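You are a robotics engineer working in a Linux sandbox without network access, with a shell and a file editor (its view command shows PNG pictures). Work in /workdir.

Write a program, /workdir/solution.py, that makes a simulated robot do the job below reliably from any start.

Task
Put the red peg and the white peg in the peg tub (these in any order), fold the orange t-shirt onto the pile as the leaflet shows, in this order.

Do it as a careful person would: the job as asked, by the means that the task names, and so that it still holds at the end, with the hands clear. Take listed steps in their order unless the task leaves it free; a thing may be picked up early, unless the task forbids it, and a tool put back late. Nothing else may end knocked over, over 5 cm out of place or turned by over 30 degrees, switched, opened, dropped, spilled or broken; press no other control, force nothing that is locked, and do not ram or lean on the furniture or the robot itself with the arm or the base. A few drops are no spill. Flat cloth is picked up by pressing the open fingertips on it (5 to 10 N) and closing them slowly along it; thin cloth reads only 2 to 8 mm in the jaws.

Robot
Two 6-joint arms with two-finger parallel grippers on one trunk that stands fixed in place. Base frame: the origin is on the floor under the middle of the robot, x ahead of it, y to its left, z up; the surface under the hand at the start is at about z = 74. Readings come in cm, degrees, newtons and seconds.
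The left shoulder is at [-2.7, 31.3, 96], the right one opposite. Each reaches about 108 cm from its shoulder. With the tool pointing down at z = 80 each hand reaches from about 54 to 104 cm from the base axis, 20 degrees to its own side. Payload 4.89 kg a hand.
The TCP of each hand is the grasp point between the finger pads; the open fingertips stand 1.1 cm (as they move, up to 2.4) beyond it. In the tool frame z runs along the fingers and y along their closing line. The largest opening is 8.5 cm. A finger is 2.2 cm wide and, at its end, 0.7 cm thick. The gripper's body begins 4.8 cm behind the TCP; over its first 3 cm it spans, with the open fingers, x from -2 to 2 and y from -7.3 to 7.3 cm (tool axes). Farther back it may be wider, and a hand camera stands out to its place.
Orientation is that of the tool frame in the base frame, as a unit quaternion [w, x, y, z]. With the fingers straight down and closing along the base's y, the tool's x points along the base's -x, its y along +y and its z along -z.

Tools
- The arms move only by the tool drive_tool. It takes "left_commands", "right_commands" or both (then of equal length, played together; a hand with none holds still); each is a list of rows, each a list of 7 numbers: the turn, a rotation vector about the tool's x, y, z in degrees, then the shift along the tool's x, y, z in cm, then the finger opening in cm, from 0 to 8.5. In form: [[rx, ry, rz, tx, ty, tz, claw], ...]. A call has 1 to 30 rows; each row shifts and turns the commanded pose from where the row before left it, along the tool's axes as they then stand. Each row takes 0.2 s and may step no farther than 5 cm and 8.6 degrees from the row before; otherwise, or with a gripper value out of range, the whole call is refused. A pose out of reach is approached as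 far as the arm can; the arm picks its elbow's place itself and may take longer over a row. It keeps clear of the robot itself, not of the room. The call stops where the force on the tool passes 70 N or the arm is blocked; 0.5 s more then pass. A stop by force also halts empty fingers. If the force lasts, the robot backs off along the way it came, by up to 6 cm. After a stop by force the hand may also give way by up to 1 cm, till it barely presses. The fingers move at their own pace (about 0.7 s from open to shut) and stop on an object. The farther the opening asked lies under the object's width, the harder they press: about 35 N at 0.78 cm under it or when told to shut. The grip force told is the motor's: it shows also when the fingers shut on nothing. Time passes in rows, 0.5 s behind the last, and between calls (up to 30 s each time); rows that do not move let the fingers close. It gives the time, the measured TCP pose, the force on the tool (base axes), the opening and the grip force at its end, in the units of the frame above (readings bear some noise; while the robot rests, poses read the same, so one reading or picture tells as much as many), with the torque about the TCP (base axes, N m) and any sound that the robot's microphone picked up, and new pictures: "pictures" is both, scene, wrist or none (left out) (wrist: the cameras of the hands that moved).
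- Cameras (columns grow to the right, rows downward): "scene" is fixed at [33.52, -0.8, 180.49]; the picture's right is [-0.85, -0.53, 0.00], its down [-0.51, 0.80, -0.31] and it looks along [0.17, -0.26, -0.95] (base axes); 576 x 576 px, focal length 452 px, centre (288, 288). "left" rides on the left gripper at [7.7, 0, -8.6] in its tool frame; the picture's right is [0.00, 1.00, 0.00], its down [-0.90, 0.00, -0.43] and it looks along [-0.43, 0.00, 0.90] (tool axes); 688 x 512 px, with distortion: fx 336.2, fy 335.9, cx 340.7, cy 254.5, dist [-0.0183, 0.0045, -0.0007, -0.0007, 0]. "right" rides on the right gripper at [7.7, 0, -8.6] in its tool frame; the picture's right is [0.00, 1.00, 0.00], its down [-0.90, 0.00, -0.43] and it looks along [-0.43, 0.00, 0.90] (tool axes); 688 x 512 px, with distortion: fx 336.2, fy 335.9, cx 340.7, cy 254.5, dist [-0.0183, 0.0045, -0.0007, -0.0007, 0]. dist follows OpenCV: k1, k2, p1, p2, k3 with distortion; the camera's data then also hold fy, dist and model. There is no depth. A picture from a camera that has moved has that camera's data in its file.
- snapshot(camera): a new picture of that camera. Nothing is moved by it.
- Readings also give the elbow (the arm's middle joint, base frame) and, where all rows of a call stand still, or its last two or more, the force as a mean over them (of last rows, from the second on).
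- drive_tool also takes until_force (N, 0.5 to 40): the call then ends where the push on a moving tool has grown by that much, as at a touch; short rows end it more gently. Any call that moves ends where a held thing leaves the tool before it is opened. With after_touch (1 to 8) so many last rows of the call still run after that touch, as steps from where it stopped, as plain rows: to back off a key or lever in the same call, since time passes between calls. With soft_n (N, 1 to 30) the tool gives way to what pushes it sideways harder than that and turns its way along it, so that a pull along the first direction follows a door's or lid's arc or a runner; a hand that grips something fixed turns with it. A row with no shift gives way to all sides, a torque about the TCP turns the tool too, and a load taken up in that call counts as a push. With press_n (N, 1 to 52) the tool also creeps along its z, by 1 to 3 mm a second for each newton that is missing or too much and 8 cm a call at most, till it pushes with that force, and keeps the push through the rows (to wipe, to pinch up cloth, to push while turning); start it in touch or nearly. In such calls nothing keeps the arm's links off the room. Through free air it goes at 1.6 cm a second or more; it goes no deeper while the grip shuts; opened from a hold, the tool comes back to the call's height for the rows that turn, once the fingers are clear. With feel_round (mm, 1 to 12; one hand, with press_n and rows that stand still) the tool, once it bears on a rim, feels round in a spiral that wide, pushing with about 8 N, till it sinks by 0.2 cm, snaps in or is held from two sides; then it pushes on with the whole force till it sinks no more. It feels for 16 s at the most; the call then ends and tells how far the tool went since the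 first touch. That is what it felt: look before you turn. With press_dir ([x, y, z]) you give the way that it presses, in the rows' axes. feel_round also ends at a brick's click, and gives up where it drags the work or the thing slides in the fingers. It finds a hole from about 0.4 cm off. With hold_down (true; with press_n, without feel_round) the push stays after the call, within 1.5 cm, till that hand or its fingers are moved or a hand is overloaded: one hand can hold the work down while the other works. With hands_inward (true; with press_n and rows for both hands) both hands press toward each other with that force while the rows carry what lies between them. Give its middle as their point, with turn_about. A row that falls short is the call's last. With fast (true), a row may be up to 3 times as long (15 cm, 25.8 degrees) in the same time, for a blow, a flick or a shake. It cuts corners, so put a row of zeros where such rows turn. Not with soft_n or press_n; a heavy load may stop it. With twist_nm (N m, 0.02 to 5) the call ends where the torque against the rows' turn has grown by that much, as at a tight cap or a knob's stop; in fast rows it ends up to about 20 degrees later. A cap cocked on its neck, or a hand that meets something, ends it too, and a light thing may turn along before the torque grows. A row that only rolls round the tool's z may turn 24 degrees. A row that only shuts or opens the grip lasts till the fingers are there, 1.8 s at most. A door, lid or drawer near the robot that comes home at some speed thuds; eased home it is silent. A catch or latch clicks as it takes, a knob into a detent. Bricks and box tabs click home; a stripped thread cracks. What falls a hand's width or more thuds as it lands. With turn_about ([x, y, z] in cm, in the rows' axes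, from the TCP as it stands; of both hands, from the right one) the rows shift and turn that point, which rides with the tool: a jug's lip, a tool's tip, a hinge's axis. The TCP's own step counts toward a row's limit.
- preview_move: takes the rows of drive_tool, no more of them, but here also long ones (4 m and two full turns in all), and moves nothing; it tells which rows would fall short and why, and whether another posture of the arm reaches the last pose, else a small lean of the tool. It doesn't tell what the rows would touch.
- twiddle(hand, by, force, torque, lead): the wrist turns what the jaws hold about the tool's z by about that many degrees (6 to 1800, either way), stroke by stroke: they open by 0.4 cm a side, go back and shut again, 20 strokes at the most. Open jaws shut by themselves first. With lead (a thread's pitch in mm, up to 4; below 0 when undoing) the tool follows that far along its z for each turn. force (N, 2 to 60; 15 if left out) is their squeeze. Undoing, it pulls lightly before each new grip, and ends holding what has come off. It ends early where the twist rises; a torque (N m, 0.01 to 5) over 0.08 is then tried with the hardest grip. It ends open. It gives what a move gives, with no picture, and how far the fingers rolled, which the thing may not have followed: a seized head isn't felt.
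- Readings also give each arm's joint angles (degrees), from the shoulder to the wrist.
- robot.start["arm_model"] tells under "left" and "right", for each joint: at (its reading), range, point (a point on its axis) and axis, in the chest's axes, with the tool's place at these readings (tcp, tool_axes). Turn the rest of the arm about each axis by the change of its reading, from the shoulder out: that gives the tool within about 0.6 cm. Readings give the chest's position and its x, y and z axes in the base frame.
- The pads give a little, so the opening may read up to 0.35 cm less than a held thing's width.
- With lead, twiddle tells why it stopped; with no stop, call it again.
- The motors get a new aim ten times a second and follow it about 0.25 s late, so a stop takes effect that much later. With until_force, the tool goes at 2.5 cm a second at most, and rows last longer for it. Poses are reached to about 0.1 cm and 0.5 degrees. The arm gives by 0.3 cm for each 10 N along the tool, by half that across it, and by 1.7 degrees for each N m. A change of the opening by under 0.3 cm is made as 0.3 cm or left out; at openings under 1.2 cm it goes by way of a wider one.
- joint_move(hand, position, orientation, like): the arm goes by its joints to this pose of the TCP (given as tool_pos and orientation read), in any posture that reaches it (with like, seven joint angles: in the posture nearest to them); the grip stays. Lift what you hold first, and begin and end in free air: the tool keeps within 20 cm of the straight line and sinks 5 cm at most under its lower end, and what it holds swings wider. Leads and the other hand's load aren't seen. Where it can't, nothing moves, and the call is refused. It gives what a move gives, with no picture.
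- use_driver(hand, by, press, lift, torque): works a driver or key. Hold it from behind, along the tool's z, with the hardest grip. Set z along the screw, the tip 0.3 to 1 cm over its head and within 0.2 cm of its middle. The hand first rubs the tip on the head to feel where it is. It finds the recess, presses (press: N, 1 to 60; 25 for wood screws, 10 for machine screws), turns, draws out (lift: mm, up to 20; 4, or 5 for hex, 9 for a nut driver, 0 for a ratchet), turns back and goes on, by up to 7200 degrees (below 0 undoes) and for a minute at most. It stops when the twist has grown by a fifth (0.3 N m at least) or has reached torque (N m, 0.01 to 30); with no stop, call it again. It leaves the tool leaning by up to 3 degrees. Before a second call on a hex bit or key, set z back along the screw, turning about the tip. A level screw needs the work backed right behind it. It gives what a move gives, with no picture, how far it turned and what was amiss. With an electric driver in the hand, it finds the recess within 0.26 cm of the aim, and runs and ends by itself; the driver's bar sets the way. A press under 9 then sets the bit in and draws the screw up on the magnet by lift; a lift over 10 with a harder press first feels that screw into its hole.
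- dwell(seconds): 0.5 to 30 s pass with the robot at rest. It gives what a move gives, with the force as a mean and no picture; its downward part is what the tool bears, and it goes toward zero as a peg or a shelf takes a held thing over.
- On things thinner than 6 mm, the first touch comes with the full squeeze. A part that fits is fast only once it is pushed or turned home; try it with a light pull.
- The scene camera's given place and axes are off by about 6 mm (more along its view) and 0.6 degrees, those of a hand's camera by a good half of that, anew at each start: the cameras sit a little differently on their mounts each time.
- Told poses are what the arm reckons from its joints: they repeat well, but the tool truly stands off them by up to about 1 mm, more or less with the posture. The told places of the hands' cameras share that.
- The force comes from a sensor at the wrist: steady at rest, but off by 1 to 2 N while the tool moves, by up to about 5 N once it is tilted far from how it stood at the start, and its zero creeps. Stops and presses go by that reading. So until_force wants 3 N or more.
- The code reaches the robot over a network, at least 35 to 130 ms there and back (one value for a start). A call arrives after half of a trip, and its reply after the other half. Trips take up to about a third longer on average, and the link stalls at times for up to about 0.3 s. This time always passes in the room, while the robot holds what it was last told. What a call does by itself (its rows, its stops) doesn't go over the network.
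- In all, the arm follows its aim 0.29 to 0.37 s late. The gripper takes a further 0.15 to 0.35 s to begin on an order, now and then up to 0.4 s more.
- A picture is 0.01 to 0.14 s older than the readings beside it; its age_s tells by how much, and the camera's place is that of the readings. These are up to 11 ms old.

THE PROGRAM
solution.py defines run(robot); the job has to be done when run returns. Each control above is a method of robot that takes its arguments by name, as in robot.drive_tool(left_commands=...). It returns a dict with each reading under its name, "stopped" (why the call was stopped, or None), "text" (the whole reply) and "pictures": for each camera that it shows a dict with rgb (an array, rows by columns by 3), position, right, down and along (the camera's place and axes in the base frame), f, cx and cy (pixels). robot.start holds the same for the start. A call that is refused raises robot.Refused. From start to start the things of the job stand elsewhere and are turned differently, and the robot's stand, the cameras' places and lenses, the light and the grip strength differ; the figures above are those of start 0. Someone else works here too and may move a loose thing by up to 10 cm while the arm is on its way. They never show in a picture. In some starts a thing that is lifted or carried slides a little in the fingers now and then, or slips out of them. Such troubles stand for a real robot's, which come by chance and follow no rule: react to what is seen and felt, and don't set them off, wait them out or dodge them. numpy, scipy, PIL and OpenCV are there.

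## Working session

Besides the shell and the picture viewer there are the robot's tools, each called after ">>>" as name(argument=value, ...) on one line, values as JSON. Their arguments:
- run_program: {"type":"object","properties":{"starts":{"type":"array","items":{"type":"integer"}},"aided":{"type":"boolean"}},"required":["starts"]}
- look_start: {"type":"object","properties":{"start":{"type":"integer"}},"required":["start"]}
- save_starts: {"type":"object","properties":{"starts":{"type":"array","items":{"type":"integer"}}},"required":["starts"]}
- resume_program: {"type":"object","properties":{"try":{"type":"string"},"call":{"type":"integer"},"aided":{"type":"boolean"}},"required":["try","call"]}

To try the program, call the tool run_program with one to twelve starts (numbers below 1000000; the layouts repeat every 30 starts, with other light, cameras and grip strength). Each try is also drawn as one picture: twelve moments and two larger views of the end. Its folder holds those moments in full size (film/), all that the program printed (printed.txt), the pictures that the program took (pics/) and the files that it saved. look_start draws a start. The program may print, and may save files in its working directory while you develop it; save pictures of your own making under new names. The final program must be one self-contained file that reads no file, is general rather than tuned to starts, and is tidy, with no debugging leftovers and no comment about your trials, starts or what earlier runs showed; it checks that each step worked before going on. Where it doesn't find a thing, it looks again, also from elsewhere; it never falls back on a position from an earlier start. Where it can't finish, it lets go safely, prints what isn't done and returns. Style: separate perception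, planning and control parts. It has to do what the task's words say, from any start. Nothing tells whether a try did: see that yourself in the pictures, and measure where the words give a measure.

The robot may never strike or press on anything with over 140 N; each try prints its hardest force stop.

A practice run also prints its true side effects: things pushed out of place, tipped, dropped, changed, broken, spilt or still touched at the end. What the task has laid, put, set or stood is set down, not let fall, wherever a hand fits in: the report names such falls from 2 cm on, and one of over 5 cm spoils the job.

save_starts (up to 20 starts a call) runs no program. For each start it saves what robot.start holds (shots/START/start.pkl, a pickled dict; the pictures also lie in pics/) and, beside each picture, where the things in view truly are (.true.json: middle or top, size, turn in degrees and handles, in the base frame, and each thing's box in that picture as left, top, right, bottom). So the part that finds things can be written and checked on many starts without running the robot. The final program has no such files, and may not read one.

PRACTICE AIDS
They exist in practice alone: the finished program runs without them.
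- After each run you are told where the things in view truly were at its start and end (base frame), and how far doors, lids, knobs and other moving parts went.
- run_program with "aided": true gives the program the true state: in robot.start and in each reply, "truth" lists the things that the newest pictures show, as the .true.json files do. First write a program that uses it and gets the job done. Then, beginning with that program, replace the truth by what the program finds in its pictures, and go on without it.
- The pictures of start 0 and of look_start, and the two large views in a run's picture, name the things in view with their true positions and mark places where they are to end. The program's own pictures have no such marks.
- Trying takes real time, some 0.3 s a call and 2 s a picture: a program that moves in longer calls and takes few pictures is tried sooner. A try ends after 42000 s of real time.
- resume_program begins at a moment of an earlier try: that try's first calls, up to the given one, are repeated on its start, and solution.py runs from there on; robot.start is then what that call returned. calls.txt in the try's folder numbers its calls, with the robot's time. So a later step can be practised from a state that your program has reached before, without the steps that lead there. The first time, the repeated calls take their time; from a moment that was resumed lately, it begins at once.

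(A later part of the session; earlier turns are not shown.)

```bash
cd /workdir; cat src/20_perception.py
```

```text
# ---------------------------------------------------------------- perception: maps and masks

PIXEL = 0.2
FINGER_ROW = 298
# Ranges of hue, and the least saturation and brightness.
Colour = namedtuple('Colour', 'low high saturation brightness')
ORANGE, YELLOW = Colour(10, 43, 0.40, 0.12), Colour(39, 70, 0.42, 0.2)
BLUE, RED = Colour(204, 232, 0.30, 0.08), Colour(-22, 9, 0.42, 0.15)


def disc(radius):
    size = 2 * int(round(radius / PIXEL)) + 1
    return cv2.getStructuringElement(cv2.MORPH_ELLIPSE, (size, size))


def morph(mask, how, radius):
    return cv2.morphologyEx(mask.astype(np.uint8), how, disc(radius)) > 0


def filled(mask):
    outlines = cv2.findContours(mask.astype(np.uint8), cv2.RETR_EXTERNAL, cv2.CHAIN_APPROX_NONE)[0]
    return cv2.drawContours(np.zeros(mask.shape, np.uint8), outlines, -1, 1, -1) > 0


def area(mask):
    return np.count_nonzero(mask) * PIXEL ** 2


def hull(points):
    return cv2.convexHull(np.float32(points))[:, 0].astype(float)


class TopView:
    """A picture redrawn as a map of the level plane at some height over the table."""

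    def __init__(self, picture, centre, half, height):
        steps = np.arange(half, -half, -PIXEL)
        self.grid = np.stack(np.meshgrid(centre[0] + steps, centre[1] + steps, indexing='ij'), -1)
        rays = np.dstack([self.grid, np.full(self.grid.shape[:2], height)]) - picture['position']
        depth = np.maximum(rays @ picture['along'], 1e-3)
        x, y = rays @ picture['right'] / depth, rays @ picture['down'] / depth
        k1, k2, p1, p2, k3 = picture.get('dist', (0,) * 5)
        r2 = np.minimum(x * x + y * y, 4)
        gain = 1 + r2 * (k1 + r2 * (k2 + r2 * k3))
        column = picture['cx'] + picture['f'] * (x * gain + 2 * p1 * x * y + p2 * (r2 + 2 * x * x))
        row = picture['cy'] + picture.get('fy', picture['f']) * (y * gain + p1 * (r2 + 2 * y * y) + 2 * p2 * x * y)
        rows, columns = picture['rgb'].shape[:2]
        self.seen = ((r2 < 4) & (column >= 0) & (column <= columns - 1) & (row >= 0)
                     & (row <= (FINGER_ROW if picture['on_hand'] else rows - 1)))
        rgb = cv2.remap(picture['rgb'], np.float32(column), np.float32(row), cv2.INTER_LINEAR,
                        borderMode=cv2.BORDER_REPLICATE)
        self.rgb = cv2.GaussianBlur(np.float32(rgb) / 255, (0, 0), 0.7)
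        self.hue, self.saturation, self.brightness = cv2.split(cv2.cvtColor(self.rgb, cv2.COLOR_RGB2HSV))

    def shows(self, colour):
        return (self.seen & ((self.hue - colour.low) % 360 < colour.high - colour.low)
                & (self.saturation > colour.saturation) & (self.brightness > colour.brightness))

    def shirt_colour(self):
        """The shirt's orange in this picture: the brighter that is, the nearer it comes to the tub's yellow."""
        mask = self.patch(ORANGE, 120)
        hue = 0 if mask is None else np.median(self.hue[mask & self.shows(ORANGE)])
        return ORANGE._replace(high=max(36, hue + 8))

    def white_marks(self):
        """From 0 to 1: how much paler each point is than what lies round it."""
        pale = np.uint8(255 * self.rgb.min(-1))
        ground = cv2.medianBlur(pale, len(disc(3.2)))
        return np.clip((np.float32(pale) - ground) / (0.2 * np.percentile(pale[self.seen], 98) + 1), 0, 1)

    def patch(self, colour, least):
        """The mask of a patch of a colour with its holes filled: a large one near the middle of the map.
        None if there is none of at least so many square cm."""
        mask = filled(morph(morph(self.shows(colour), cv2.MORPH_CLOSE, 0.4), cv2.MORPH_OPEN, 0.4))
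        _, labels, stats, middles = cv2.connectedComponentsWithStats(mask.astype(np.uint8))
        areas = stats[1:, cv2.CC_STAT_AREA] * PIXEL ** 2
        off = np.linalg.norm(middles[1:] - len(mask) / 2, axis=1) / len(mask)
        merit = np.where(areas >= least, np.minimum(areas, 4 * least) / (1 + (4 * off) ** 2), 0)
        return labels == 1 + merit.argmax() if merit.any() else None

    def whole(self, mask):
        """Whether a thing lies all within what the picture shows."""
        unseen = ~self.seen
        unseen[[0, -1]] = unseen[:, [0, -1]] = True
        return not (morph(mask, cv2.MORPH_DILATE, 0.4) & unseen).any()

    def match(self, evidence, outline, angles, reach):
        """The frame, within reach of the map's middle, in which an outline best holds the evidence
        and has none round about it; and how well it does so, from 0 to 1."""
        size = int((np.linalg.norm(outline, axis=1).max() + 1.2) / PIXEL)
        seen = np.float32(self.seen)
        evidence = np.float32(evidence) * seen
        allowed = np.linalg.norm(self.grid - self.grid.mean((0, 1)), axis=-1) < reach
        best = (None, -1.0)
        for angle in angles:
            corners = (size - Frame(0, angle).outer(outline) / PIXEL)[:, ::-1]
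            inside = cv2.fillPoly(np.zeros((2 * size + 1,) * 2, np.uint8), [np.int32(corners * 16)], 1, shift=4)
            round_about = morph(inside, cv2.MORPH_DILATE, 1.0) & ~morph(inside, cv2.MORPH_DILATE, 0.2)
            means = []
            for zone in np.float32([inside, round_about]):
                total, shown = (cv2.filter2D(image, -1, zone / zone.sum(), borderType=cv2.BORDER_CONSTANT)[allowed]
                                for image in (evidence, seen))
                means.append(total / np.maximum(shown, max(0.1, 0.6 * shown.max())))
            score = means[0] - means[1]
            if score.max() > best[1]:
                best = (Frame(self.grid[allowed][score.argmax()], float(angle)), float(score.max()))
        return best


# ---------------------------------------------------------------- perception: the things

PILE_HEIGHT, TUB_HEIGHT, TUB_FLOOR, PEG_HEIGHT = 4.2, 5.0, 0.4, 1.6
PEG_OUTLINE = np.array([(4.2, 0.3), (3.2, 0.65), (0, 0.75), (-4.2, 1.0), (-4.2, 0.65), (-0.8, 0.2), (-0.8, -0.2),
                        (-4.2, -0.65), (-4.2, -1.0), (0, -0.75), (3.2, -0.65), (4.2, -0.3)])


def find_layout(picture):
    """From the scene camera: the middles of the pile and of the heap, and a frame on the table's edge."""
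    view = TopView(picture, (50, -10), 75, 3.0)
    masks = [view.patch(colour, 120) for colour in (BLUE, view.shirt_colour())]
    if any(mask is None for mask in masks):
        return None
    pile, heap = (view.grid[mask].mean(0) for mask in masks)
    frame = table_frame(picture, pile, round(heading(heap - pile)) - 90, 25, (9, 24))
    return frame and (pile, heap, frame)


def table_frame(picture, pile, angle, spread, distances):
    """A frame on the table's near edge, at one of some distances in front of the pile:
    the sharpest straight step from the grey floor or the dark front to the top."""
    view = TopView(picture, Frame(pile, angle).outer([0, 15]), 48, 0.0)
    red, green, blue = cv2.split(view.rgb)
    greenness = (green - (red + blue) / 2) / (red + green + blue + 0.05)
    bare = view.seen & (np.abs(Frame(pile, angle).local(view.grid) - [15, 20]) < [16, 12]).all(-1)
    if not bare.any():
        return None
    likeness = np.clip(np.minimum(1 + (greenness - np.median(greenness[bare])) / 0.025,
                                  (green / np.median(green[bare]) - 0.5) / 0.25), 0, 1)
    likeness[~view.seen] = np.nan
    inward = np.arange(-distances[1] - 1, 1 - distances[0], PIXEL)
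    band = np.stack(np.meshgrid(inward, np.arange(-18, 50, 0.5), indexing='ij'), -1)
    best = (0.35, None)
    for trial in angle + np.arange(-spread, spread + 0.1, 0.5):
        cells = np.float32(view.grid[0, 0] - Frame(pile, trial).outer(band)) / PIXEL
        strip = cv2.remap(likeness, cells[..., 1], cells[..., 0], cv2.INTER_NEAREST, borderValue=np.nan)
        steps = convolve1d(strip, np.repeat([1, -1], 5) / 5, axis=0, mode='constant', cval=np.nan)
        score = np.nansum(steps, 1) / np.maximum(np.isfinite(steps).sum(1), 50)
        if score.max() > best[0]:
            best = (score.max(), Frame(Frame(pile, trial).outer([inward[score.argmax()] + PIXEL / 2, 10]), trial))
    return best[1]


def upright_box(points, angle, height):
    """The box round some points whose sides follow their outline, headed within 45 degrees of angle."""
    outline = hull(points)
    edges = np.roll(outline, -1, 0) - outline
    lengths, headings = np.linalg.norm(edges, axis=1), np.array([heading(edge) for edge in edges])
    angle += wrap(cv2.minAreaRect(np.float32(points))[2] - angle, 90)
    for _ in range(3):
        off = wrap(headings - angle, 90)
        angle += np.average(off, weights=lengths * (np.abs(off) < 8) + 1e-6)
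    low, high = np.percentile(Frame(0, angle).local(points), [0.1, 99.9], axis=0)
    return Box(Frame(Frame(0, angle).outer((low + high) / 2), angle), (high - low) / 2 + PIXEL / 2, height)


def find_box(picture, near, colour, least, height):
    view = TopView(picture, near, 28, height)
    mask = view.patch(colour, least)
    return upright_box(view.grid[mask], 0.0, height) if mask is not None and view.whole(mask) else None


def find_pile(picture, near):
    """The pile's box, with its rounded edges, which lie in shade."""
    pile = find_box(picture, near, BLUE, 150, PILE_HEIGHT)
    return pile and replace(pile, half=pile.half + [0.8, 0.55])


def find_tub(picture, near):
    """The tub's box, headed along its length."""
    tub = find_box(picture, near, YELLOW, 80, TUB_HEIGHT)
    if tub and tub.half[1] > tub.half[0]:
        return Box(Frame(tub.frame.origin, tub.frame.angle + 90), tub.half[::-1], tub.height)
    return tub


def tub_shift(picture, tub):
    """How far the tub stands from where it was, by a picture that shows a part of it."""
    view = TopView(picture, tub.frame.origin, 22, tub.height)
    mask = view.patch(YELLOW, 25)
    if mask is None:
        return None
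    frame, score = view.match(mask, tub.frame.local(tub.corners), tub.frame.angle + np.arange(-45, 46, 5), 12)
    return frame.origin - tub.frame.origin if score > 0.6 else None


def find_peg(picture, colour, near, reach, floor, angles=range(0, 360, 8)):
    """The frame of a peg that lies on a level floor, within reach of a point."""
    view = TopView(picture, near, reach + 6, floor + 0.8 * PEG_HEIGHT)
    if not view.seen.any():
        return None
    evidence = view.shows(RED) if colour == 'red' else view.white_marks() * (view.saturation < 0.4)
    frame, _ = view.match(evidence, PEG_OUTLINE, angles, reach)
    frame, score = view.match(evidence, PEG_OUTLINE, frame.angle + np.arange(-6, 7, 2), reach)
    return frame if score > 0.45 else None


def peg_in_tub(picture, colour, tub):
    view = TopView(picture, tub.frame.origin, 10, TUB_FLOOR + PEG_HEIGHT)
    white = view.seen & (view.saturation < 0.38) & (view.brightness > 0.25)
    inside = (np.abs(tub.frame.local(view.grid)) < tub.half - 0.8).all(-1)
    return area((view.shows(RED) if colour == 'red' else white) & inside) > 3.5


# ---------------------------------------------------------------- perception: the shirt

def find_shirt(picture, near, height):
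    """The points that the shirt covers, if it is all in view."""
    view = TopView(picture, near, 38, height)
    mask = view.patch(view.shirt_colour(), 150)
    return view.grid[mask] if mask is not None and view.whole(mask) else None


def find_packet(picture, near, height):
    """The points that the folded shirt covers, and whether its print shows."""
    view = TopView(picture, near, 38, height)
    mask = view.patch(view.shirt_colour(), 150)
    if mask is None or not view.whole(mask):
        return None
    mask = cv2.fillConvexPoly(np.zeros(mask.shape, np.uint8), cv2.convexHull(cv2.findNonZero(np.uint8(mask))), 1) > 0
    pale = morph(mask, cv2.MORPH_ERODE, 1.6) & (view.saturation < 0.3)
    return view.grid[mask], area(morph(pale, cv2.MORPH_OPEN, 0.6)) > 15


def common(points, others):
    return points[np.isin(points @ [1, 1j], others @ [1, 1j])]


def extreme(points, direction):
    """The middle of the few points that lie farthest in a direction."""
    along = points @ unit(direction)
    return points[along > along.max() - 0.25].mean(0)


def extents(points, axis, stations):
    """The least and the greatest other coordinate of the points at each station along an axis."""
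    rows = [points[np.abs(points[:, axis] - station) < 0.3, 1 - axis] for station in stations]
    return np.array([(row.min(), row.max()) if len(row) else (np.nan, np.nan) for row in rows]).T


def straight_line(x, y):
    """The slope and offset of the line that most of the points follow."""
    x, y = x[np.isfinite(y)], y[np.isfinite(y)]
    if len(x) < 8:
        raise Trouble('the shirt has no straight side')
    line = np.polyfit(x, y, 1)
    for scale in (1.0, 0.5, 0.3, 0.3):
        line = np.polyfit(x, y, 1, w=1 / (1 + ((y - np.polyval(line, x)) / scale) ** 2))
    return line


def sleeve_ends(points):
    """The two ends of a heap's longest diameter, the left one first."""
    outline = hull(points)
    gaps = cdist(outline, outline)
    return sorted(outline[list(np.unravel_index(gaps.argmax(), gaps.shape))], key=lambda p: -p[1])


class Outline:
    """The shirt seen from above, in a frame that runs from the middle of its near end along its middle line.
    Its sides are straight for so far from that end. With a guide, only one side is: the one that lies
    so far to the left of the middle line."""

    def __init__(self, points, angle, straight, guide=None):
        self.frame = Frame(points.mean(0), angle)
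        for _ in range(4):
            local = self.frame.local(points)
            near = np.percentile(local[:, 0], 2) - 0.5
            stations = np.arange(near + 3, min(near + straight, local[:, 0].max() - 4), 0.5)
            right, left = extents(local, 0, stations)
            middle = (left + right) / 2 if guide is None else (left if guide > 0 else right) - guide
            slope, offset = straight_line(stations, middle)
            self.frame = Frame(self.frame.outer([near, offset + slope * near]),
                               self.frame.angle + np.degrees(np.arctan(slope)))
        self.width = float(np.nanmedian(left - right))
        near_end = extents(self.frame.local(points), 1, np.arange(-7, 7.1, 0.5))[0]
        self.frame.origin = self.frame.outer([np.nanmedian(near_end), 0])
        self.points = self.frame.local(points)
        self.length = float(self.points[:, 0].max())
        self.middle = Frame(self.frame.outer([self.length / 2, 0]), self.frame.angle)

    def corner(self, side):
        """A corner of the near end: where its line meets that of the side."""
        edge = side * np.nanmedian(self.edge(side, np.arange(1.5, 4.6, 0.5)))
        return np.array([np.nanmedian(extents(self.points, 1, edge - side * np.arange(1, 3.1, 0.5))[0]), edge])

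    def edge(self, side, stations):
        """How far a side lies from the middle line at some distances from the near end."""
        return side * extents(self.points, 0, stations)[int(side > 0)]

    def lies_open(self):
        """Whether the body is spread with both shoulders out, whatever the sleeves do."""
        shoulders = extents(self.points, 1, np.array([-0.3, -0.2, 0.2, 0.3]) * self.width)[1]
        sides = extents(self.points, 0, np.arange(2, 0.6 * self.width))
        return bool(self.length > 1.3 * self.width and shoulders.min() > 1.22 * self.width
                    and np.abs(np.abs(sides) - self.width / 2).max() < 1.3)
```

```bash
cd /workdir; cat src/30_routes.py
```

```text
# ---------------------------------------------------------------- planning: routes for the arms

TRAVEL_HEIGHT = 20.0
PITCHES = np.arange(-52, 53, 4.0)
# Leans, outward from the shoulder and across: a moderate one any way, a strong one only outward.
LEANS = np.array([(i + j / 2, j * 0.866) for i, j in product(range(-7, 8), repeat=2)]) * 11.0
LEANS = LEANS[np.linalg.norm(LEANS, axis=1) < np.where(LEANS[:, 0] > 1.7 * np.abs(LEANS[:, 1]), 73, 51)]

Stage = namedtuple('Stage', 'spots cost centres radii steady')
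Choice = namedtuple('Choice', 'cost yaw skew keys')
# Where a thing is to be looked for: a disc round a frame's origin, at some height.
Place = namedtuple('Place', 'frame radius height')


@dataclass
class Key:
    """A place that the fingertips pass, turned by so much since the hold; as the cloth is flipped over
    (from 0 to 1), so is the hold's skew. The planner picks the lean: any ('free'), one about the
    closing line ('level') or the wished one ('fixed'), and changes it the less the steadier the key is."""
    point: np.ndarray
    height: float
    turn: float = 0.0
    flip: float = 0.0
    wish: np.ndarray = (0.0, 0.0)
    mode: str = 'free'
    steady: float = 1.0
    fast: bool = False


@dataclass
class Hold:
    """A place where a hand takes hold, the heading along which it closes, and by how much that may be skewed.
    With a tilt, the finger on the side of that heading stands lower than the other; with a scoop,
    that finger makes all the way as they close."""
    point: np.ndarray
    height: float
    closing: float
    opening: float
    slack: float = 45.0
    tilt: float = 0.0
    scoop: bool = False
    hover: float = 6.0

    def key(self, above, steady):
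        return Key(self.point, self.height + above, wish=-self.tilt * towards(self.closing), mode='level', steady=steady)


@dataclass
class Move:
    """One way to do a step: a hold for each hand, the named legs that follow (name: hand: keys),
    where it leaves the thing, and how much less it is liked than the best way."""
    holds: dict
    legs: dict
    result: Place
    penalty: float = 0.0
    senses: tuple = (1, -1)


@dataclass
class Plan:
    """A move with the spots of each hand for each leg, beginning with 'travel' and 'down'."""
    move: Move
    legs: dict
    cost: float


class Router:
    """Finds yaws and leans that keep both arms in reach, a gap apart and clear of the boxes.
    A hand with nothing to do rests so far outward."""

    def __init__(self, arms, boxes, gap, outward):
        self.arms, self.boxes, self.gap, self.outward = arms, boxes, gap, outward

    def options(self, hand, key, yaw):
        """The spots that serve a key, with their costs and spheres."""
        arm, wish, across = self.arms[hand], np.asarray(key.wish, float), towards(yaw + 90)
        leans = {'fixed': wish[None], 'level': PITCHES[:, None] * towards(yaw) + wish @ across * across,
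                 'free': LEANS @ Frame(0, arm.bearing(key.point)).axes}[key.mode]
        spots = np.column_stack([np.tile([*key.point, key.height, yaw], (len(leans), 1)), leans])
        cost, centres, radii = arm.posture(spots, FAST_SPAN if key.fast else EASY_SPAN)
        cost += (np.linalg.norm(leans - wish, axis=1) / 30) ** 2
        bulk, reach = centres[:, :-FINGER_SPHERES], radii[:-FINGER_SPHERES]
        hits = bulk[:, :, 2] < reach + 1.0
        for box in self.boxes:
            hits |= np.hypot(box.distance(bulk[:, :, :2]), np.maximum(0, bulk[:, :, 2] - box.height)) < reach + 0.7
        fine = np.isfinite(cost) & ~hits.any(1)
        return Stage(spots[fine], cost[fine], centres[fine], radii, key.steady)

    @staticmethod
    def change(before, after):
        leans = (Frame(0, stage.spots[0, 3]).local(stage.spots[:, 4:]) for stage in (before, after))
        return after.steady * (cdist(*leans) / 20) ** 2

    def alone(self, stages):
        """The least cost of one arm's way if the other arm weren't there."""
        if any(len(stage.spots) == 0 for stage in stages):
            return np.inf
        cost = stages[0].cost
        for before, after in zip(stages, stages[1:]):
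            cost = (cost[:, None] + self.change(before, after)).min(0) + after.cost
        return cost.min()

    def crowding(self, left, right):
        count = len(left.radii)
        gap = cdist(left.centres.reshape(-1, 3), right.centres.reshape(-1, 3)).reshape(len(left.spots), count, -1, count)
        gap = ((gap - left.radii).min(3) - left.radii[:, None]).min(1)
        return np.where(gap < self.gap, np.inf, (np.maximum(0, self.gap + 3 - gap) / 2) ** 2)

    def together(self, left, right):
        """The cheapest ways of both arms through their stages: the cost and each arm's spots."""
        cost, trail = np.zeros((1, 1)), []
        for k in range(1, len(left)):
            by_left = cost[:, None, :] + self.change(left[k - 1], left[k])[:, :, None]
            by_right = by_left.min(0)[:, :, None] + self.change(right[k - 1], right[k])[None]
            trail.append((by_left.argmin(0), by_right.argmin(1)))
            cost = by_right.min(1) + left[k].cost[:, None] + right[k].cost + self.crowding(left[k], right[k])
            if not np.isfinite(cost).any():
                return np.inf, None
        i, j = np.unravel_index(cost.argmin(), cost.shape)
        spots = []
        for k in range(len(left) - 1, 0, -1):
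            spots.append((left[k].spots[i], right[k].spots[j]))
            from_left, from_right = trail[k - 1]
            j = from_right[i, j]
            i = from_left[i, j]
        return cost.min(), dict(zip(HANDS, np.array(spots[::-1]).transpose(1, 0, 2)))

    def untwist(self, tips, sense):
        """Places that take two hands round each other, from tips till each is on its own side."""
        line = tips[0, :2] - tips[1, :2]
        twist = wrap(heading(line) - self.arms['left'].ahead - 90)
        if abs(twist) > 150 and twist * sense < 0:
            twist += 360 * sense
        count = int(max(0, abs(twist) - 45) / 18 + 0.99)
        middle, height = tips[:, :2].mean(0), np.maximum(tips[:, 2], TRAVEL_HEIGHT)
        places = [np.column_stack([tips[:, :2], height])] if count or (tips[:, 2] < 13).any() else []
        for k in range(1, count + 1):
            half = towards(heading(line) - np.sign(twist) * 18 * k) * max(np.linalg.norm(line) / 2, min(13, 7 + 1.5 * k))
            places.append(np.column_stack([[middle + half, middle - half], height]))
        return places

    def way(self, start, goal, sense):
        """Places of both hands' fingertips between start and goal."""
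        first, last = self.untwist(start, sense), self.untwist(goal, sense)[::-1]
        p, q = ([start] + first)[-1], (last + [goal])[0]
        count = max(2, int(np.linalg.norm(q - p, axis=1).max() / 14) + 1)
        between = [p + (q - p) * k / count for k in range(1, count)]
        for place in between:
            place[:, 2] = np.maximum(place[:, 2], TRAVEL_HEIGHT)
        return np.array(first + between + last)

    def ranked(self, hand, start, way, choices):
        """The five best of one arm's choices, each with its least cost, its own cost and its stages."""
        first = choices[0].keys[0]
        gone = np.cumsum(np.linalg.norm(np.diff([start[:3], *way, [*first.point, first.height]], axis=0), axis=1) + 3)
        found = []
        for cost, yaw, skew, keys in choices:
            work = [self.options(hand, key, yaw + key.turn - 2 * skew * key.flip) for key in keys]
            if np.isfinite(self.alone(work)):
                yaws = start[3] + (yaw - start[3]) * gone / gone[-1]
                stages = [Stage(start[None], np.zeros(1), None, None, 1.0)]
                stages += [self.options(hand, Key(tip[:2], tip[2], steady=0.5), y) for tip, y in zip(way, yaws)]
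                found.append((cost + self.alone(stages + work), cost, stages + work))
        return sorted((entry for entry in found if np.isfinite(entry[0])), key=lambda entry: entry[0])[:5]

    def solve(self, start, choices, names, senses):
        """The cost and the spots for each leg; names tells to which leg each of the choices' keys belongs."""
        best = (np.inf, None)
        here = np.array([start[hand][:3] for hand in HANDS])
        goal = np.array([[*choices[hand][0].keys[0].point, choices[hand][0].keys[0].height] for hand in HANDS])
        for way in {way.tobytes(): way for way in (self.way(here, goal, sense) for sense in senses)}.values():
            ranked = [self.ranked(hand, start[hand], way[:, k], choices[hand]) for k, hand in enumerate(HANDS)]
            for left, right in sorted(product(*ranked), key=lambda pair: pair[0][0] + pair[1][0])[:10]:
                if left[0] + right[0] > best[0] - 1:
                    break
                cost, spots = self.together(left[2], right[2])
                if cost + left[1] + right[1] < best[0]:
                    labels = np.array(['travel'] * len(way) + names)
                    best = (cost + left[1] + right[1],
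                            {name: {hand: spots[hand][labels == name] for hand in HANDS} for name in dict.fromkeys(labels)})
        return best

    @staticmethod
    def staying(spot, count=1):
        return [Choice(0.0, spot[3], 0.0, [Key(spot[:2], spot[2], wish=spot[4:], mode='fixed', steady=0.5)] * count)]

    def travel(self, start, goals):
        """The legs that take the empty hands to goals, and a hand without one to rest; None if there are none."""
        choices = {hand: self.staying(goals.get(hand, self.arms[hand].rest(self.outward))) for hand in HANDS}
        return self.solve(start, choices, ['travel'], (1, -1))[1]

    @staticmethod
    def refined(move):
        """The legs with keys put into their long stretches, but for those that go at a set pace."""
        last = {hand: hold.key(0, 1) for hand, hold in move.holds.items()}
        legs = {}
        for name, leg in move.legs.items():
            legs[name] = {hand: [] for hand in leg}
            for keys in zip(*leg.values()):
                length = max(np.hypot(np.linalg.norm(key.point - last[hand].point), key.height - last[hand].height)
                             + abs(key.turn - last[hand].turn) / 8 for hand, key in zip(leg, keys))
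                count = 1 if keys[0].fast or keys[0].steady >= 30 else int(length / 12) + 1
                for hand, key in zip(leg, keys):
                    lines = {field: np.linspace(getattr(last[hand], field), getattr(key, field), count + 1)
                             for field in ('point', 'height', 'turn', 'flip', 'wish')}
                    legs[name][hand] += [replace(key, **{field: line[k] for field, line in lines.items()})
                                         for k in range(1, count + 1)]
                    last[hand] = key
        return legs

    def plan(self, start, move):
        """A plan for the move, or None."""
        legs = self.refined(move)
        names = ['travel', 'down'] + [name for name, leg in legs.items() for _ in next(iter(leg.values()))]
        choices = {hand: self.staying(arm.rest(self.outward), len(names)) for hand, arm in self.arms.items()}
        for hand, hold in move.holds.items():
            keys = [hold.key(hold.hover, 0.5), hold.key(0, 30)] + [key for leg in legs.values() for key in leg[hand]]
            bearing, choices[hand] = self.arms[hand].bearing(hold.point), []
            for skew, quarter in product(np.unique(np.linspace(-hold.slack, hold.slack, 7)), (90, -90)):
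                roll = wrap(hold.closing + quarter + skew - bearing)
                cost = (5 * skew / max(hold.slack, 30)) ** 2 + (roll / 130) ** 2
                choices[hand].append(Choice(cost, bearing + roll, skew, keys))
        cost, spots = self.solve(start, choices, names, move.senses)
        if spots is None:
            return None
        for name in spots.keys() - {'travel'}:
            spots[name] = {hand: spots[name][hand] for hand in move.holds}
        return Plan(move, spots, cost + move.penalty)

    def best_plan(self, start, moves):
        """The best plan for any of the moves, or None. A move is skipped once an easy plan for a better one is found."""
        best = None
        for move in sorted(moves, key=lambda move: move.penalty):
            if best is None or best.cost > move.penalty + 8:
                plan = self.plan(start, move)
                if plan and (best is None or plan.cost < best.cost):
                    best = plan
        return best

    def viewpoints(self, hands, centre, radius, height):
        """Hands and spots from which the hand's camera sees a disc over its fingers, the steepest first."""
        for lean, hand in product((-10, 0, 8, 16, 24, 32, 40), hands):
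            yaw = self.arms[hand].bearing(centre)
            spot = np.array([0, 0, 0, yaw, *(lean * towards(yaw))])
            tcp, turn = tool_poses(spot)
            slant = np.radians(lean + 10.5)
            away = max(24, radius * (2.5 * np.cos(slant) + np.sin(slant)))
            camera = np.append(centre - away * np.sin(slant) * towards(yaw), height + away * np.cos(slant))
            spot[:3] = camera - turn[0] @ HAND_CAMERA - tcp[0]
            spot[2] = max(spot[2], 14)
            if self.arms[hand].posture(spot)[0][0] < 1:
                yield hand, spot
```

```bash
cd /workdir; cat src/35_moves.py
```

```text
# ---------------------------------------------------------------- planning: the moves of the job
# Each function yields the ways to do one step. A hold on cloth leaves the point under its inner finger
# between the fingertips, so that is the point which a fold takes to its mirror image.

PEG_OPENING, PEG_CARRY = 4.2, 7.5
SLEEVE_SPAN, HEM_SPAN = 41.0, 28.0
# The hands' way in a swing, from their farthest place, with heights: a short one, and one with a backswing.
SHORT_SWING = [(-26, 46), (-13, 41), (0, 37), (0, 47), (0, 36), (0, 22), (-3, 10)]
LONG_SWING = [(0, 44), (-12, 41), (-24, 41), (-24, 48), (-12, 41), (0, 36), (0, 45), (0, 33), (0, 19), (-3, 9)]
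LEAST_FLAP, MOST_BULGE = 4.0, 1.2


def peg_moves(peg, floor, tub, slot):
    """Takes a peg to one side of the tub (slot: 1 or -1) and lowers it."""
    hold = Hold(peg.origin, floor + 0.25, peg.angle + 90, PEG_OPENING, slack=0, hover=7)
    place = tub.frame.outer([0, 1.5 * slot])
    for hand, skew, tilt in product(HANDS, (0, 25, -25), (0, 14)):
        turn = wrap(tub.frame.angle + skew - peg.angle, 180)
        keys = [Key(point, height, by, wish=(tilt, 0), mode='level', steady=steady) for point, height, by, steady in
                ((peg.origin, PEG_CARRY, 0, 25), (place, PEG_CARRY, turn, 25), (place, 1.2, turn, 30))]
        yield Move({hand: hold}, {'carry': {hand: keys[:2]}, 'lower': {hand: keys[2:]}},
                   Place(Frame(place, 0), 5, TUB_FLOOR), (abs(skew) + tilt) / 4)


def abreast(line, span, path, turn, **how):
    """Keys for both hands, a span apart across a frame's first axis; path: places along it, with heights."""
    return {hand: [Key(line.outer([along, SIDE[hand] * span / 2]), height, turn, **how) for along, height in path]
            for hand in HANDS}


def inner_point(hold):
    return hold.point - hold.opening / 2 * towards(hold.closing)


def sleeve_holds(points):
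    ends = sleeve_ends(points)
    across = heading(ends[0] - ends[1])
    grips = [end + 2.7 * unit(points[np.linalg.norm(points - end, axis=1) < 4].mean(0) - end) for end in ends]
    return {hand: Hold(grip, 1.0, across + 90, 4.0, slack=90, hover=13) for hand, grip in zip(HANDS, grips)}, across


def sleeve_moves(points, middle):
    """Lifts the heap by the sleeves that stick out of it, spreads them and lays it with the hem nearest."""
    holds, across = sleeve_holds(points)
    turn = wrap(90 - across)
    for end, aside in ((24, 0), (20, 0), (20, 2), (17, 2)):
        line = Frame(np.array([0, middle - aside]), 0)
        lift = abreast(line, 34, [(end - 14, 38)], turn)
        for hand, hold in holds.items():
            lift[hand].insert(0, Key(hold.point + 2 * SIDE[hand] * towards(across), 14))
        lay = abreast(line, SLEEVE_SPAN, [(4, 36), (5.5, 29), (0.75 * end + 1.5, 14.5)], turn)
        for hand, keys in abreast(line, SLEEVE_SPAN - 2 * aside, [(end, 1.5)], turn).items():
            lay[hand] += keys
        spread = abreast(line, SLEEVE_SPAN + 4, [(end - 14, 38)], turn, steady=30)
        yield Move(holds, {'lift': lift, 'spread': spread, 'lay': lay}, Place(line.moved([end - 6, 0]), 26, 0.8),
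                   24 - end + 2 * aside)


def fetch_moves(points, middle):
    """Drags the heap by one sleeve to where both hands reach it well."""
    holds, _ = sleeve_holds(points)
    goal = np.array([13, middle - 3])
    for hand in HANDS:
        hold = holds['right']
        keys = [Key(hold.point, 5), Key(hold.point + goal - points.mean(0), 5),
                Key(hold.point + goal - points.mean(0), 1.5)]
        yield Move({hand: hold}, {'lay': {hand: keys}}, Place(Frame(goal, 0), 20, 0.8))


def hem_moves(points, middle, hem):
    """Lifts the shirt by the corners of its hem, swings it out and draws it back flat, with the hem at a = hem."""
    corners = [extreme(points, (-1, 0.7 * SIDE[hand])) for hand in HANDS]
    edge = Frame(0, heading(corners[0] - corners[1]) - 90)
    holds = {hand: Hold(np.maximum(corner + edge.outer([0.9, -1.4 * SIDE[hand]]), [1.8, -np.inf]), 0.7,
                        edge.angle + 180, 2.2) for hand, corner in zip(HANDS, corners)}
    line, turn = Frame(np.array([0, middle]), 0), -wrap(edge.angle)
    for far, path, penalty in ((25, SHORT_SWING, 0), (23, SHORT_SWING, 5), (20, LONG_SWING, 8), (18, LONG_SWING, 18),
                               (16, LONG_SWING, 40)):
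        ahead = line.moved([far, 0])
        lift = abreast(line, HEM_SPAN, [(12, 44)], turn)
        for hand, hold in holds.items():
            lift[hand].insert(0, Key(hold.point + edge.outer([5, 0]), 14))
        legs = {'lift': lift, 'back': abreast(ahead, HEM_SPAN, path[:1], turn),
                'swing': abreast(ahead, HEM_SPAN, path[1:], turn, steady=100, fast=True),
                'lay': abreast(line, HEM_SPAN, [((far - 3 + hem) / 2, 5), (hem + 1, 1.2)], turn)}
        yield Move(holds, legs, Place(line.moved([hem + 20, 0]), 28, 0.4), penalty)


def flap_keys(crease, start, goal, high, end, pull=0.0):
    """Keys that take a held point over a crease, given as a frame on it that heads the way of the fold.
    With a pull, the cloth is first dragged so far the other way, and the crease with it."""
    start, goal = start - [pull, 0], goal - [pull, 0]
    lean = -25 * towards(crease.angle)
    keys = []
    if pull:
        keys += [Key(crease.outer(start + [pull + 1.5, 0]), 5, wish=-lean / 3, steady=2),
                 Key(crease.outer(start + [0.69 * high - 1 - V.get('more', 2.4) * (abs(wrap(crease.angle)) > 45), 0]), 1.25 * high, steady=2)]
    for angle in np.radians([50, 90, 130, 180][bool(pull):]):
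        part = (1 - np.cos(angle)) / 2
        keys.append(Key(crease.outer(start + part * (goal - start)), 0.8 + part * (end - 0.8) + high * np.sin(angle),
                        0, part, -lean * np.cos(angle), steady=2))
    return keys


def wiped(keys, way):
    """For each hand, the key at which the opened fingers have stroked the end of the cloth flat."""
    return {hand: [replace(keys[hand][-1], point=keys[hand][-1].point + way, steady=30)] for hand in keys}


def flap_places(shirt, side, half_width):
    """Where a flap that still lies out can be taken: lists of places at the sleeve and at the hem, the best first."""
    tip = extreme(shirt.points[shirt.points[:, 0] > 20], (0, side))[0]
    hem = np.clip(extreme(shirt.points, (-1, 0.7 * side))[0], 0, 4) + 2.2
    stations = {'sleeve': [tip - back for back in V.get('places', (0, 3, 6, 10)) if tip - back > 18], 'hem': [hem]}
    places = {part: [np.array([along, side * edge]) for along, edge in zip(alongs, shirt.edge(side, alongs))
                     if edge > half_width + LEAST_FLAP] for part, alongs in stations.items()}
    return {part: group for part, group in places.items() if group}


def side_moves(shirt, side, half_width, body, pull, alone=True):
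    """Folds one side and its sleeve in; body is half the width of the flat shirt. A hand alone does one part."""
    groups = flap_places(shirt, side, half_width)
    crease = Frame(shirt.frame.outer([0, side * half_width]), shirt.frame.angle - 90 * side)
    choices = [(list(groups), 0)]
    if len(groups) > 1 and alone:
        choices += [([V.get('first', 'sleeve')], 60), (['hem'], 200)]
    for (parts, penalty), order in product(choices, (HANDS, HANDS[::-1])):
        drawn = pull if len(parts) > 1 else 0
        for places in product(*(enumerate(groups[part]) for part in parts)):
            holds, keys = {}, {}
            for hand, part, (_, place) in zip(order, parts, places):
                holds[hand] = Hold(shirt.frame.outer(place - [0, 0.8 * side]), 0.7, crease.angle + 180, 3.4, tilt=5)
                start = crease.local(inner_point(holds[hand]))
                flat = start if part == 'sleeve' else crease.local(shirt.frame.outer([2.2, side * (body - 2.5)]))
                goal = flat * [-1, 1] + [-0.4 if len(parts) > 1 else V.get('over', (1.0, 0.6))[part == 'hem'], 0]
                keys[hand] = flap_keys(crease, start, goal, max(6 if drawn else 2.5, -0.62 * start[0]),
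                                       2.0 if part == 'sleeve' else 1.6, drawn)
            yield Move(holds, {'lay': keys, 'wipe': wiped(keys, 3 * towards(crease.angle))},
                       Place(shirt.middle.moved(-drawn * towards(crease.angle)), 27, 0.5),
                       penalty + 12 * sum(rank for rank, _ in places))


def bulge(shirt, side, half_width):
    """Where a folded side stands out most beyond its crease, and by how much."""
    stations = np.arange(1, shirt.length - 4)
    over = np.convolve(np.nan_to_num(shirt.edge(side, stations) - half_width), np.ones(5) / 5, 'valid')
    return float(np.average(stations[2:-2], weights=np.exp(8 * (over - over.max())))), float(over.max())


def tuck_moves(shirt, side, half_width):
    """Draws the top layer of a flap inward where its crease bulges."""
    along, over = bulge(shirt, side, half_width)
    way = towards(shirt.frame.angle - 90 * side)
    hold = Hold(shirt.frame.outer([along, side * (half_width + over - 2.0)]), 1.2, heading(-way), 2.6, slack=30)
    keys = [Key(hold.point + over * way, 2.4, steady=10), Key(hold.point + (2 * over - 0.3) * way, 1.2, steady=10)]
    for hand in HANDS:
        yield Move({hand: hold}, {'lay': {hand: keys}, 'wipe': wiped({hand: keys}, 2 * way)}, Place(shirt.middle, 27, 0.5))


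def hem_up_moves(shirt, length, goal):
    """Folds the hem up to the collar, so that the packet is so long, and draws its fold to a = goal.
    The hem is laid a little to the right, since turning the packet over shifts it."""
    crease = Frame(shirt.frame.outer([shirt.length - length, 0]), shirt.frame.angle)
    wanted, way = max(0.0, crease.origin[0] - goal), towards(crease.angle)
    holds = {}
    for hand in HANDS:
        place = shirt.frame.outer(shirt.corner(SIDE[hand]) + [0.8, -2.0 * SIDE[hand]])
        holds[hand] = Hold(np.maximum(place, [0.3, -np.inf]), 1.0, crease.angle + 180, 3.4, slack=30, tilt=5,
                           scoop=V.get('upscoop', 1))
    starts = {hand: crease.local(inner_point(hold)) for hand, hold in holds.items()}
    for pull in (wanted, 0.7 * wanted, 0):
        keys = {hand: flap_keys(crease, start, start * [-1, 1] - [0.5, V.get('pre', 1.3)], 9 + 0.35 * pull, 2.6, pull)
                for hand, start in starts.items()}
        yield Move(holds, {'lay': keys, 'wipe': wiped(keys, 3.5 * way)},
                   Place(crease.moved((length / 2 - pull) * way), 18, 1.2), 2 * (wanted - pull))


def edge_hold(packet, facing, station, floor, skew=0.0):
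    """A hold astride the edge of the packet that faces some way, at a station along it from the packet's middle."""
    frame = Frame(packet.middle.origin, packet.frame.angle + facing)
    edge = extents(frame.local(packet.frame.outer(packet.points)), 1, [station])[1, 0]
    opening, tilt = V.get('open', 4.6) / np.cos(np.radians(skew)), V.get('tilt', 14) - abs(skew) / 5
    inner = frame.outer([edge - V.get('inset', 3.2), station])
    return Hold(inner + opening / 2 * towards(frame.angle + skew), floor + 0.6 + (opening / 2 + 0.7) * np.sin(np.radians(tilt)),
                frame.angle + skew, opening, slack=10, tilt=tilt, scoop=V.get('scoop', 0))


def page_keys(packet, hold, skew, goal, floor, lean, s):
    """Keys that turn the packet over about its right edge and draw it on till its middle is at the goal."""
    along, grip = packet.middle.local(inner_point(hold))
    grip *= s
    radius, turn = grip + packet.width / 2, wrap(goal.angle - packet.frame.angle)
    home, path, apex = packet.middle, [], V.get('apex', 15)
    at = lambda frame, across: frame.outer([along, s * across])
    if s < 0:
        home = goal.moved(-(packet.width + 4) * towards(goal.angle + 90))
        path += [(at(packet.middle, grip), 5, 0, 0), (at(packet.middle, grip + 4), floor + 3.5, 0, 0),
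                 (at(home, grip - 2.5), floor + 3.5, turn, 0.1)]
    hinge = max(s * goal.local(at(home, grip - radius))[1], radius - grip + 1)
    path += [(at(home, grip - radius * (1 - np.cos(angle))), 1 + (apex - 1) * np.sin(angle), turn * (s < 0), flip)
             for angle, flip in zip(np.radians([35, 65, 90]), (0.2, 0.35, 0.5))][s < 0:]
    path += [(at(goal, hinge), apex, turn, 0.5), (at(goal, hinge - 0.42 * radius), apex - 1, turn, 0.65),
             (at(goal, 4.5 - grip), floor + 6.5, turn, 0.9), (at(goal, -grip), floor + 1.9, turn, 1)]
    left = s * towards(goal.angle + 90)
    return [Key(point, height, by - 2 * skew * flip, flip,
                (flip * (hold.tilt + lean) - hold.tilt) * towards(hold.closing + by - 2 * skew * flip),
                *(('free', 8) if skew and flip <= 0.5 else ('level', 25)))
            for point, height, by, flip in path]


def turn_moves(packet, pile):
    """Turns the packet over like a page, by its left edge, and draws it onto the pile or, if out of reach, toward it."""
    s = V.get('side', 1)
    left = s * towards(pile.frame.angle + 90)
    near, far = packet.length / 2 - 3, 6 - packet.length / 2
    grips = [({first: (near, 0), second: (far, 0)}, 0) for first, second in (HANDS, HANDS[::-1])]
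    if s > 0:
        grips += [({'left': (near, 0), 'right': (far + 0.5, skew)}, -skew / 2) for skew in (-25, -45)]
    grips += [({hand: (packet.length / 2 - 8, 0)}, 200) for hand in HANDS]
    for (grip, penalty), (short, lean) in product(grips, ((0, 5), (0, -15), (0, -30), (8, -20), (14, -38))):
        goal = pile.frame.moved((short - V.get('beyond', 1.2)) * left)
        holds = {hand: edge_hold(packet, 90 * s, s * station, 0, skew) for hand, (station, skew) in grip.items()}
        keys = {hand: page_keys(packet, holds[hand], grip[hand][1], goal, pile.height, lean if hand == 'left' else 5, s)
                for hand in grip}
        yield Move(holds, {'lay': keys, 'wipe': wiped(keys, (-1 if short else -4) * left)}, Place(goal, 18, pile.height + 1.3),
                   penalty + 0.7 * (5 - lean) + (30 + short) * (short > 0))


def misfit(packet, pile):
    """How far a corner of the packet would move at most in being squared on the pile."""
    corners = np.array([[1, 1], [1, -1], [-1, -1], [-1, 1]]) * pile.half
    return float(np.linalg.norm(packet.middle.outer(corners) - pile.frame.outer(corners), axis=1).max())


def shift_moves(packet, pile):
    """Draws the packet square onto the pile, by the edge that leads the way."""
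    facing = 90 * round(heading(packet.middle.local(pile.frame.origin)) / 90)
    stations = np.array([packet.length / 2 - 3, 6 - packet.length / 2]) * np.sign(facing) if facing % 180 else (6, -6)
    grips = [(dict(zip(order, stations)), 0) for order in (HANDS, HANDS[::-1])]
    for grip, penalty in grips + [({hand: np.mean(stations) / 2}, 40) for hand in HANDS]:
        holds = {hand: edge_hold(packet, facing, station, pile.height) for hand, station in grip.items()}
        turn, keys = wrap(pile.frame.angle - packet.frame.angle), {}
        for hand, hold in holds.items():
            goal = pile.frame.outer(packet.middle.local(inner_point(hold))) + 0.6 * towards(hold.closing)
            keys[hand] = [Key(point, pile.height + height, by, wish=-lean * towards(hold.closing), mode='level', steady=25)
                          for point, height, by, lean in (((3 * hold.point + goal) / 4, 2.6, turn / 4, 20), (goal, 1.7, turn, 20))]
        yield Move(holds, {'lay': keys, 'wipe': wiped(keys, 4 * towards(pile.frame.angle + facing))},
                   Place(pile.frame, 18, pile.height + 1.3), penalty)


def faults(packet, pile):
    """In what the packet on the pile isn't neat."""
    points = pile.frame.local(packet.frame.outer(packet.points))
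    low, high = points.min(0), points.max(0)
    checks = {'its size is not that of the pile': np.abs(high - low - 2 * pile.half).max() > 2.5,
              'its edges are off those of the pile': np.abs([low + pile.half, high - pile.half]).max() > 2.5,
              'it is not square': len(points) * PIXEL ** 2 < 0.8 * np.prod(high - low)}
    return [fault for fault, found in checks.items() if found]
```

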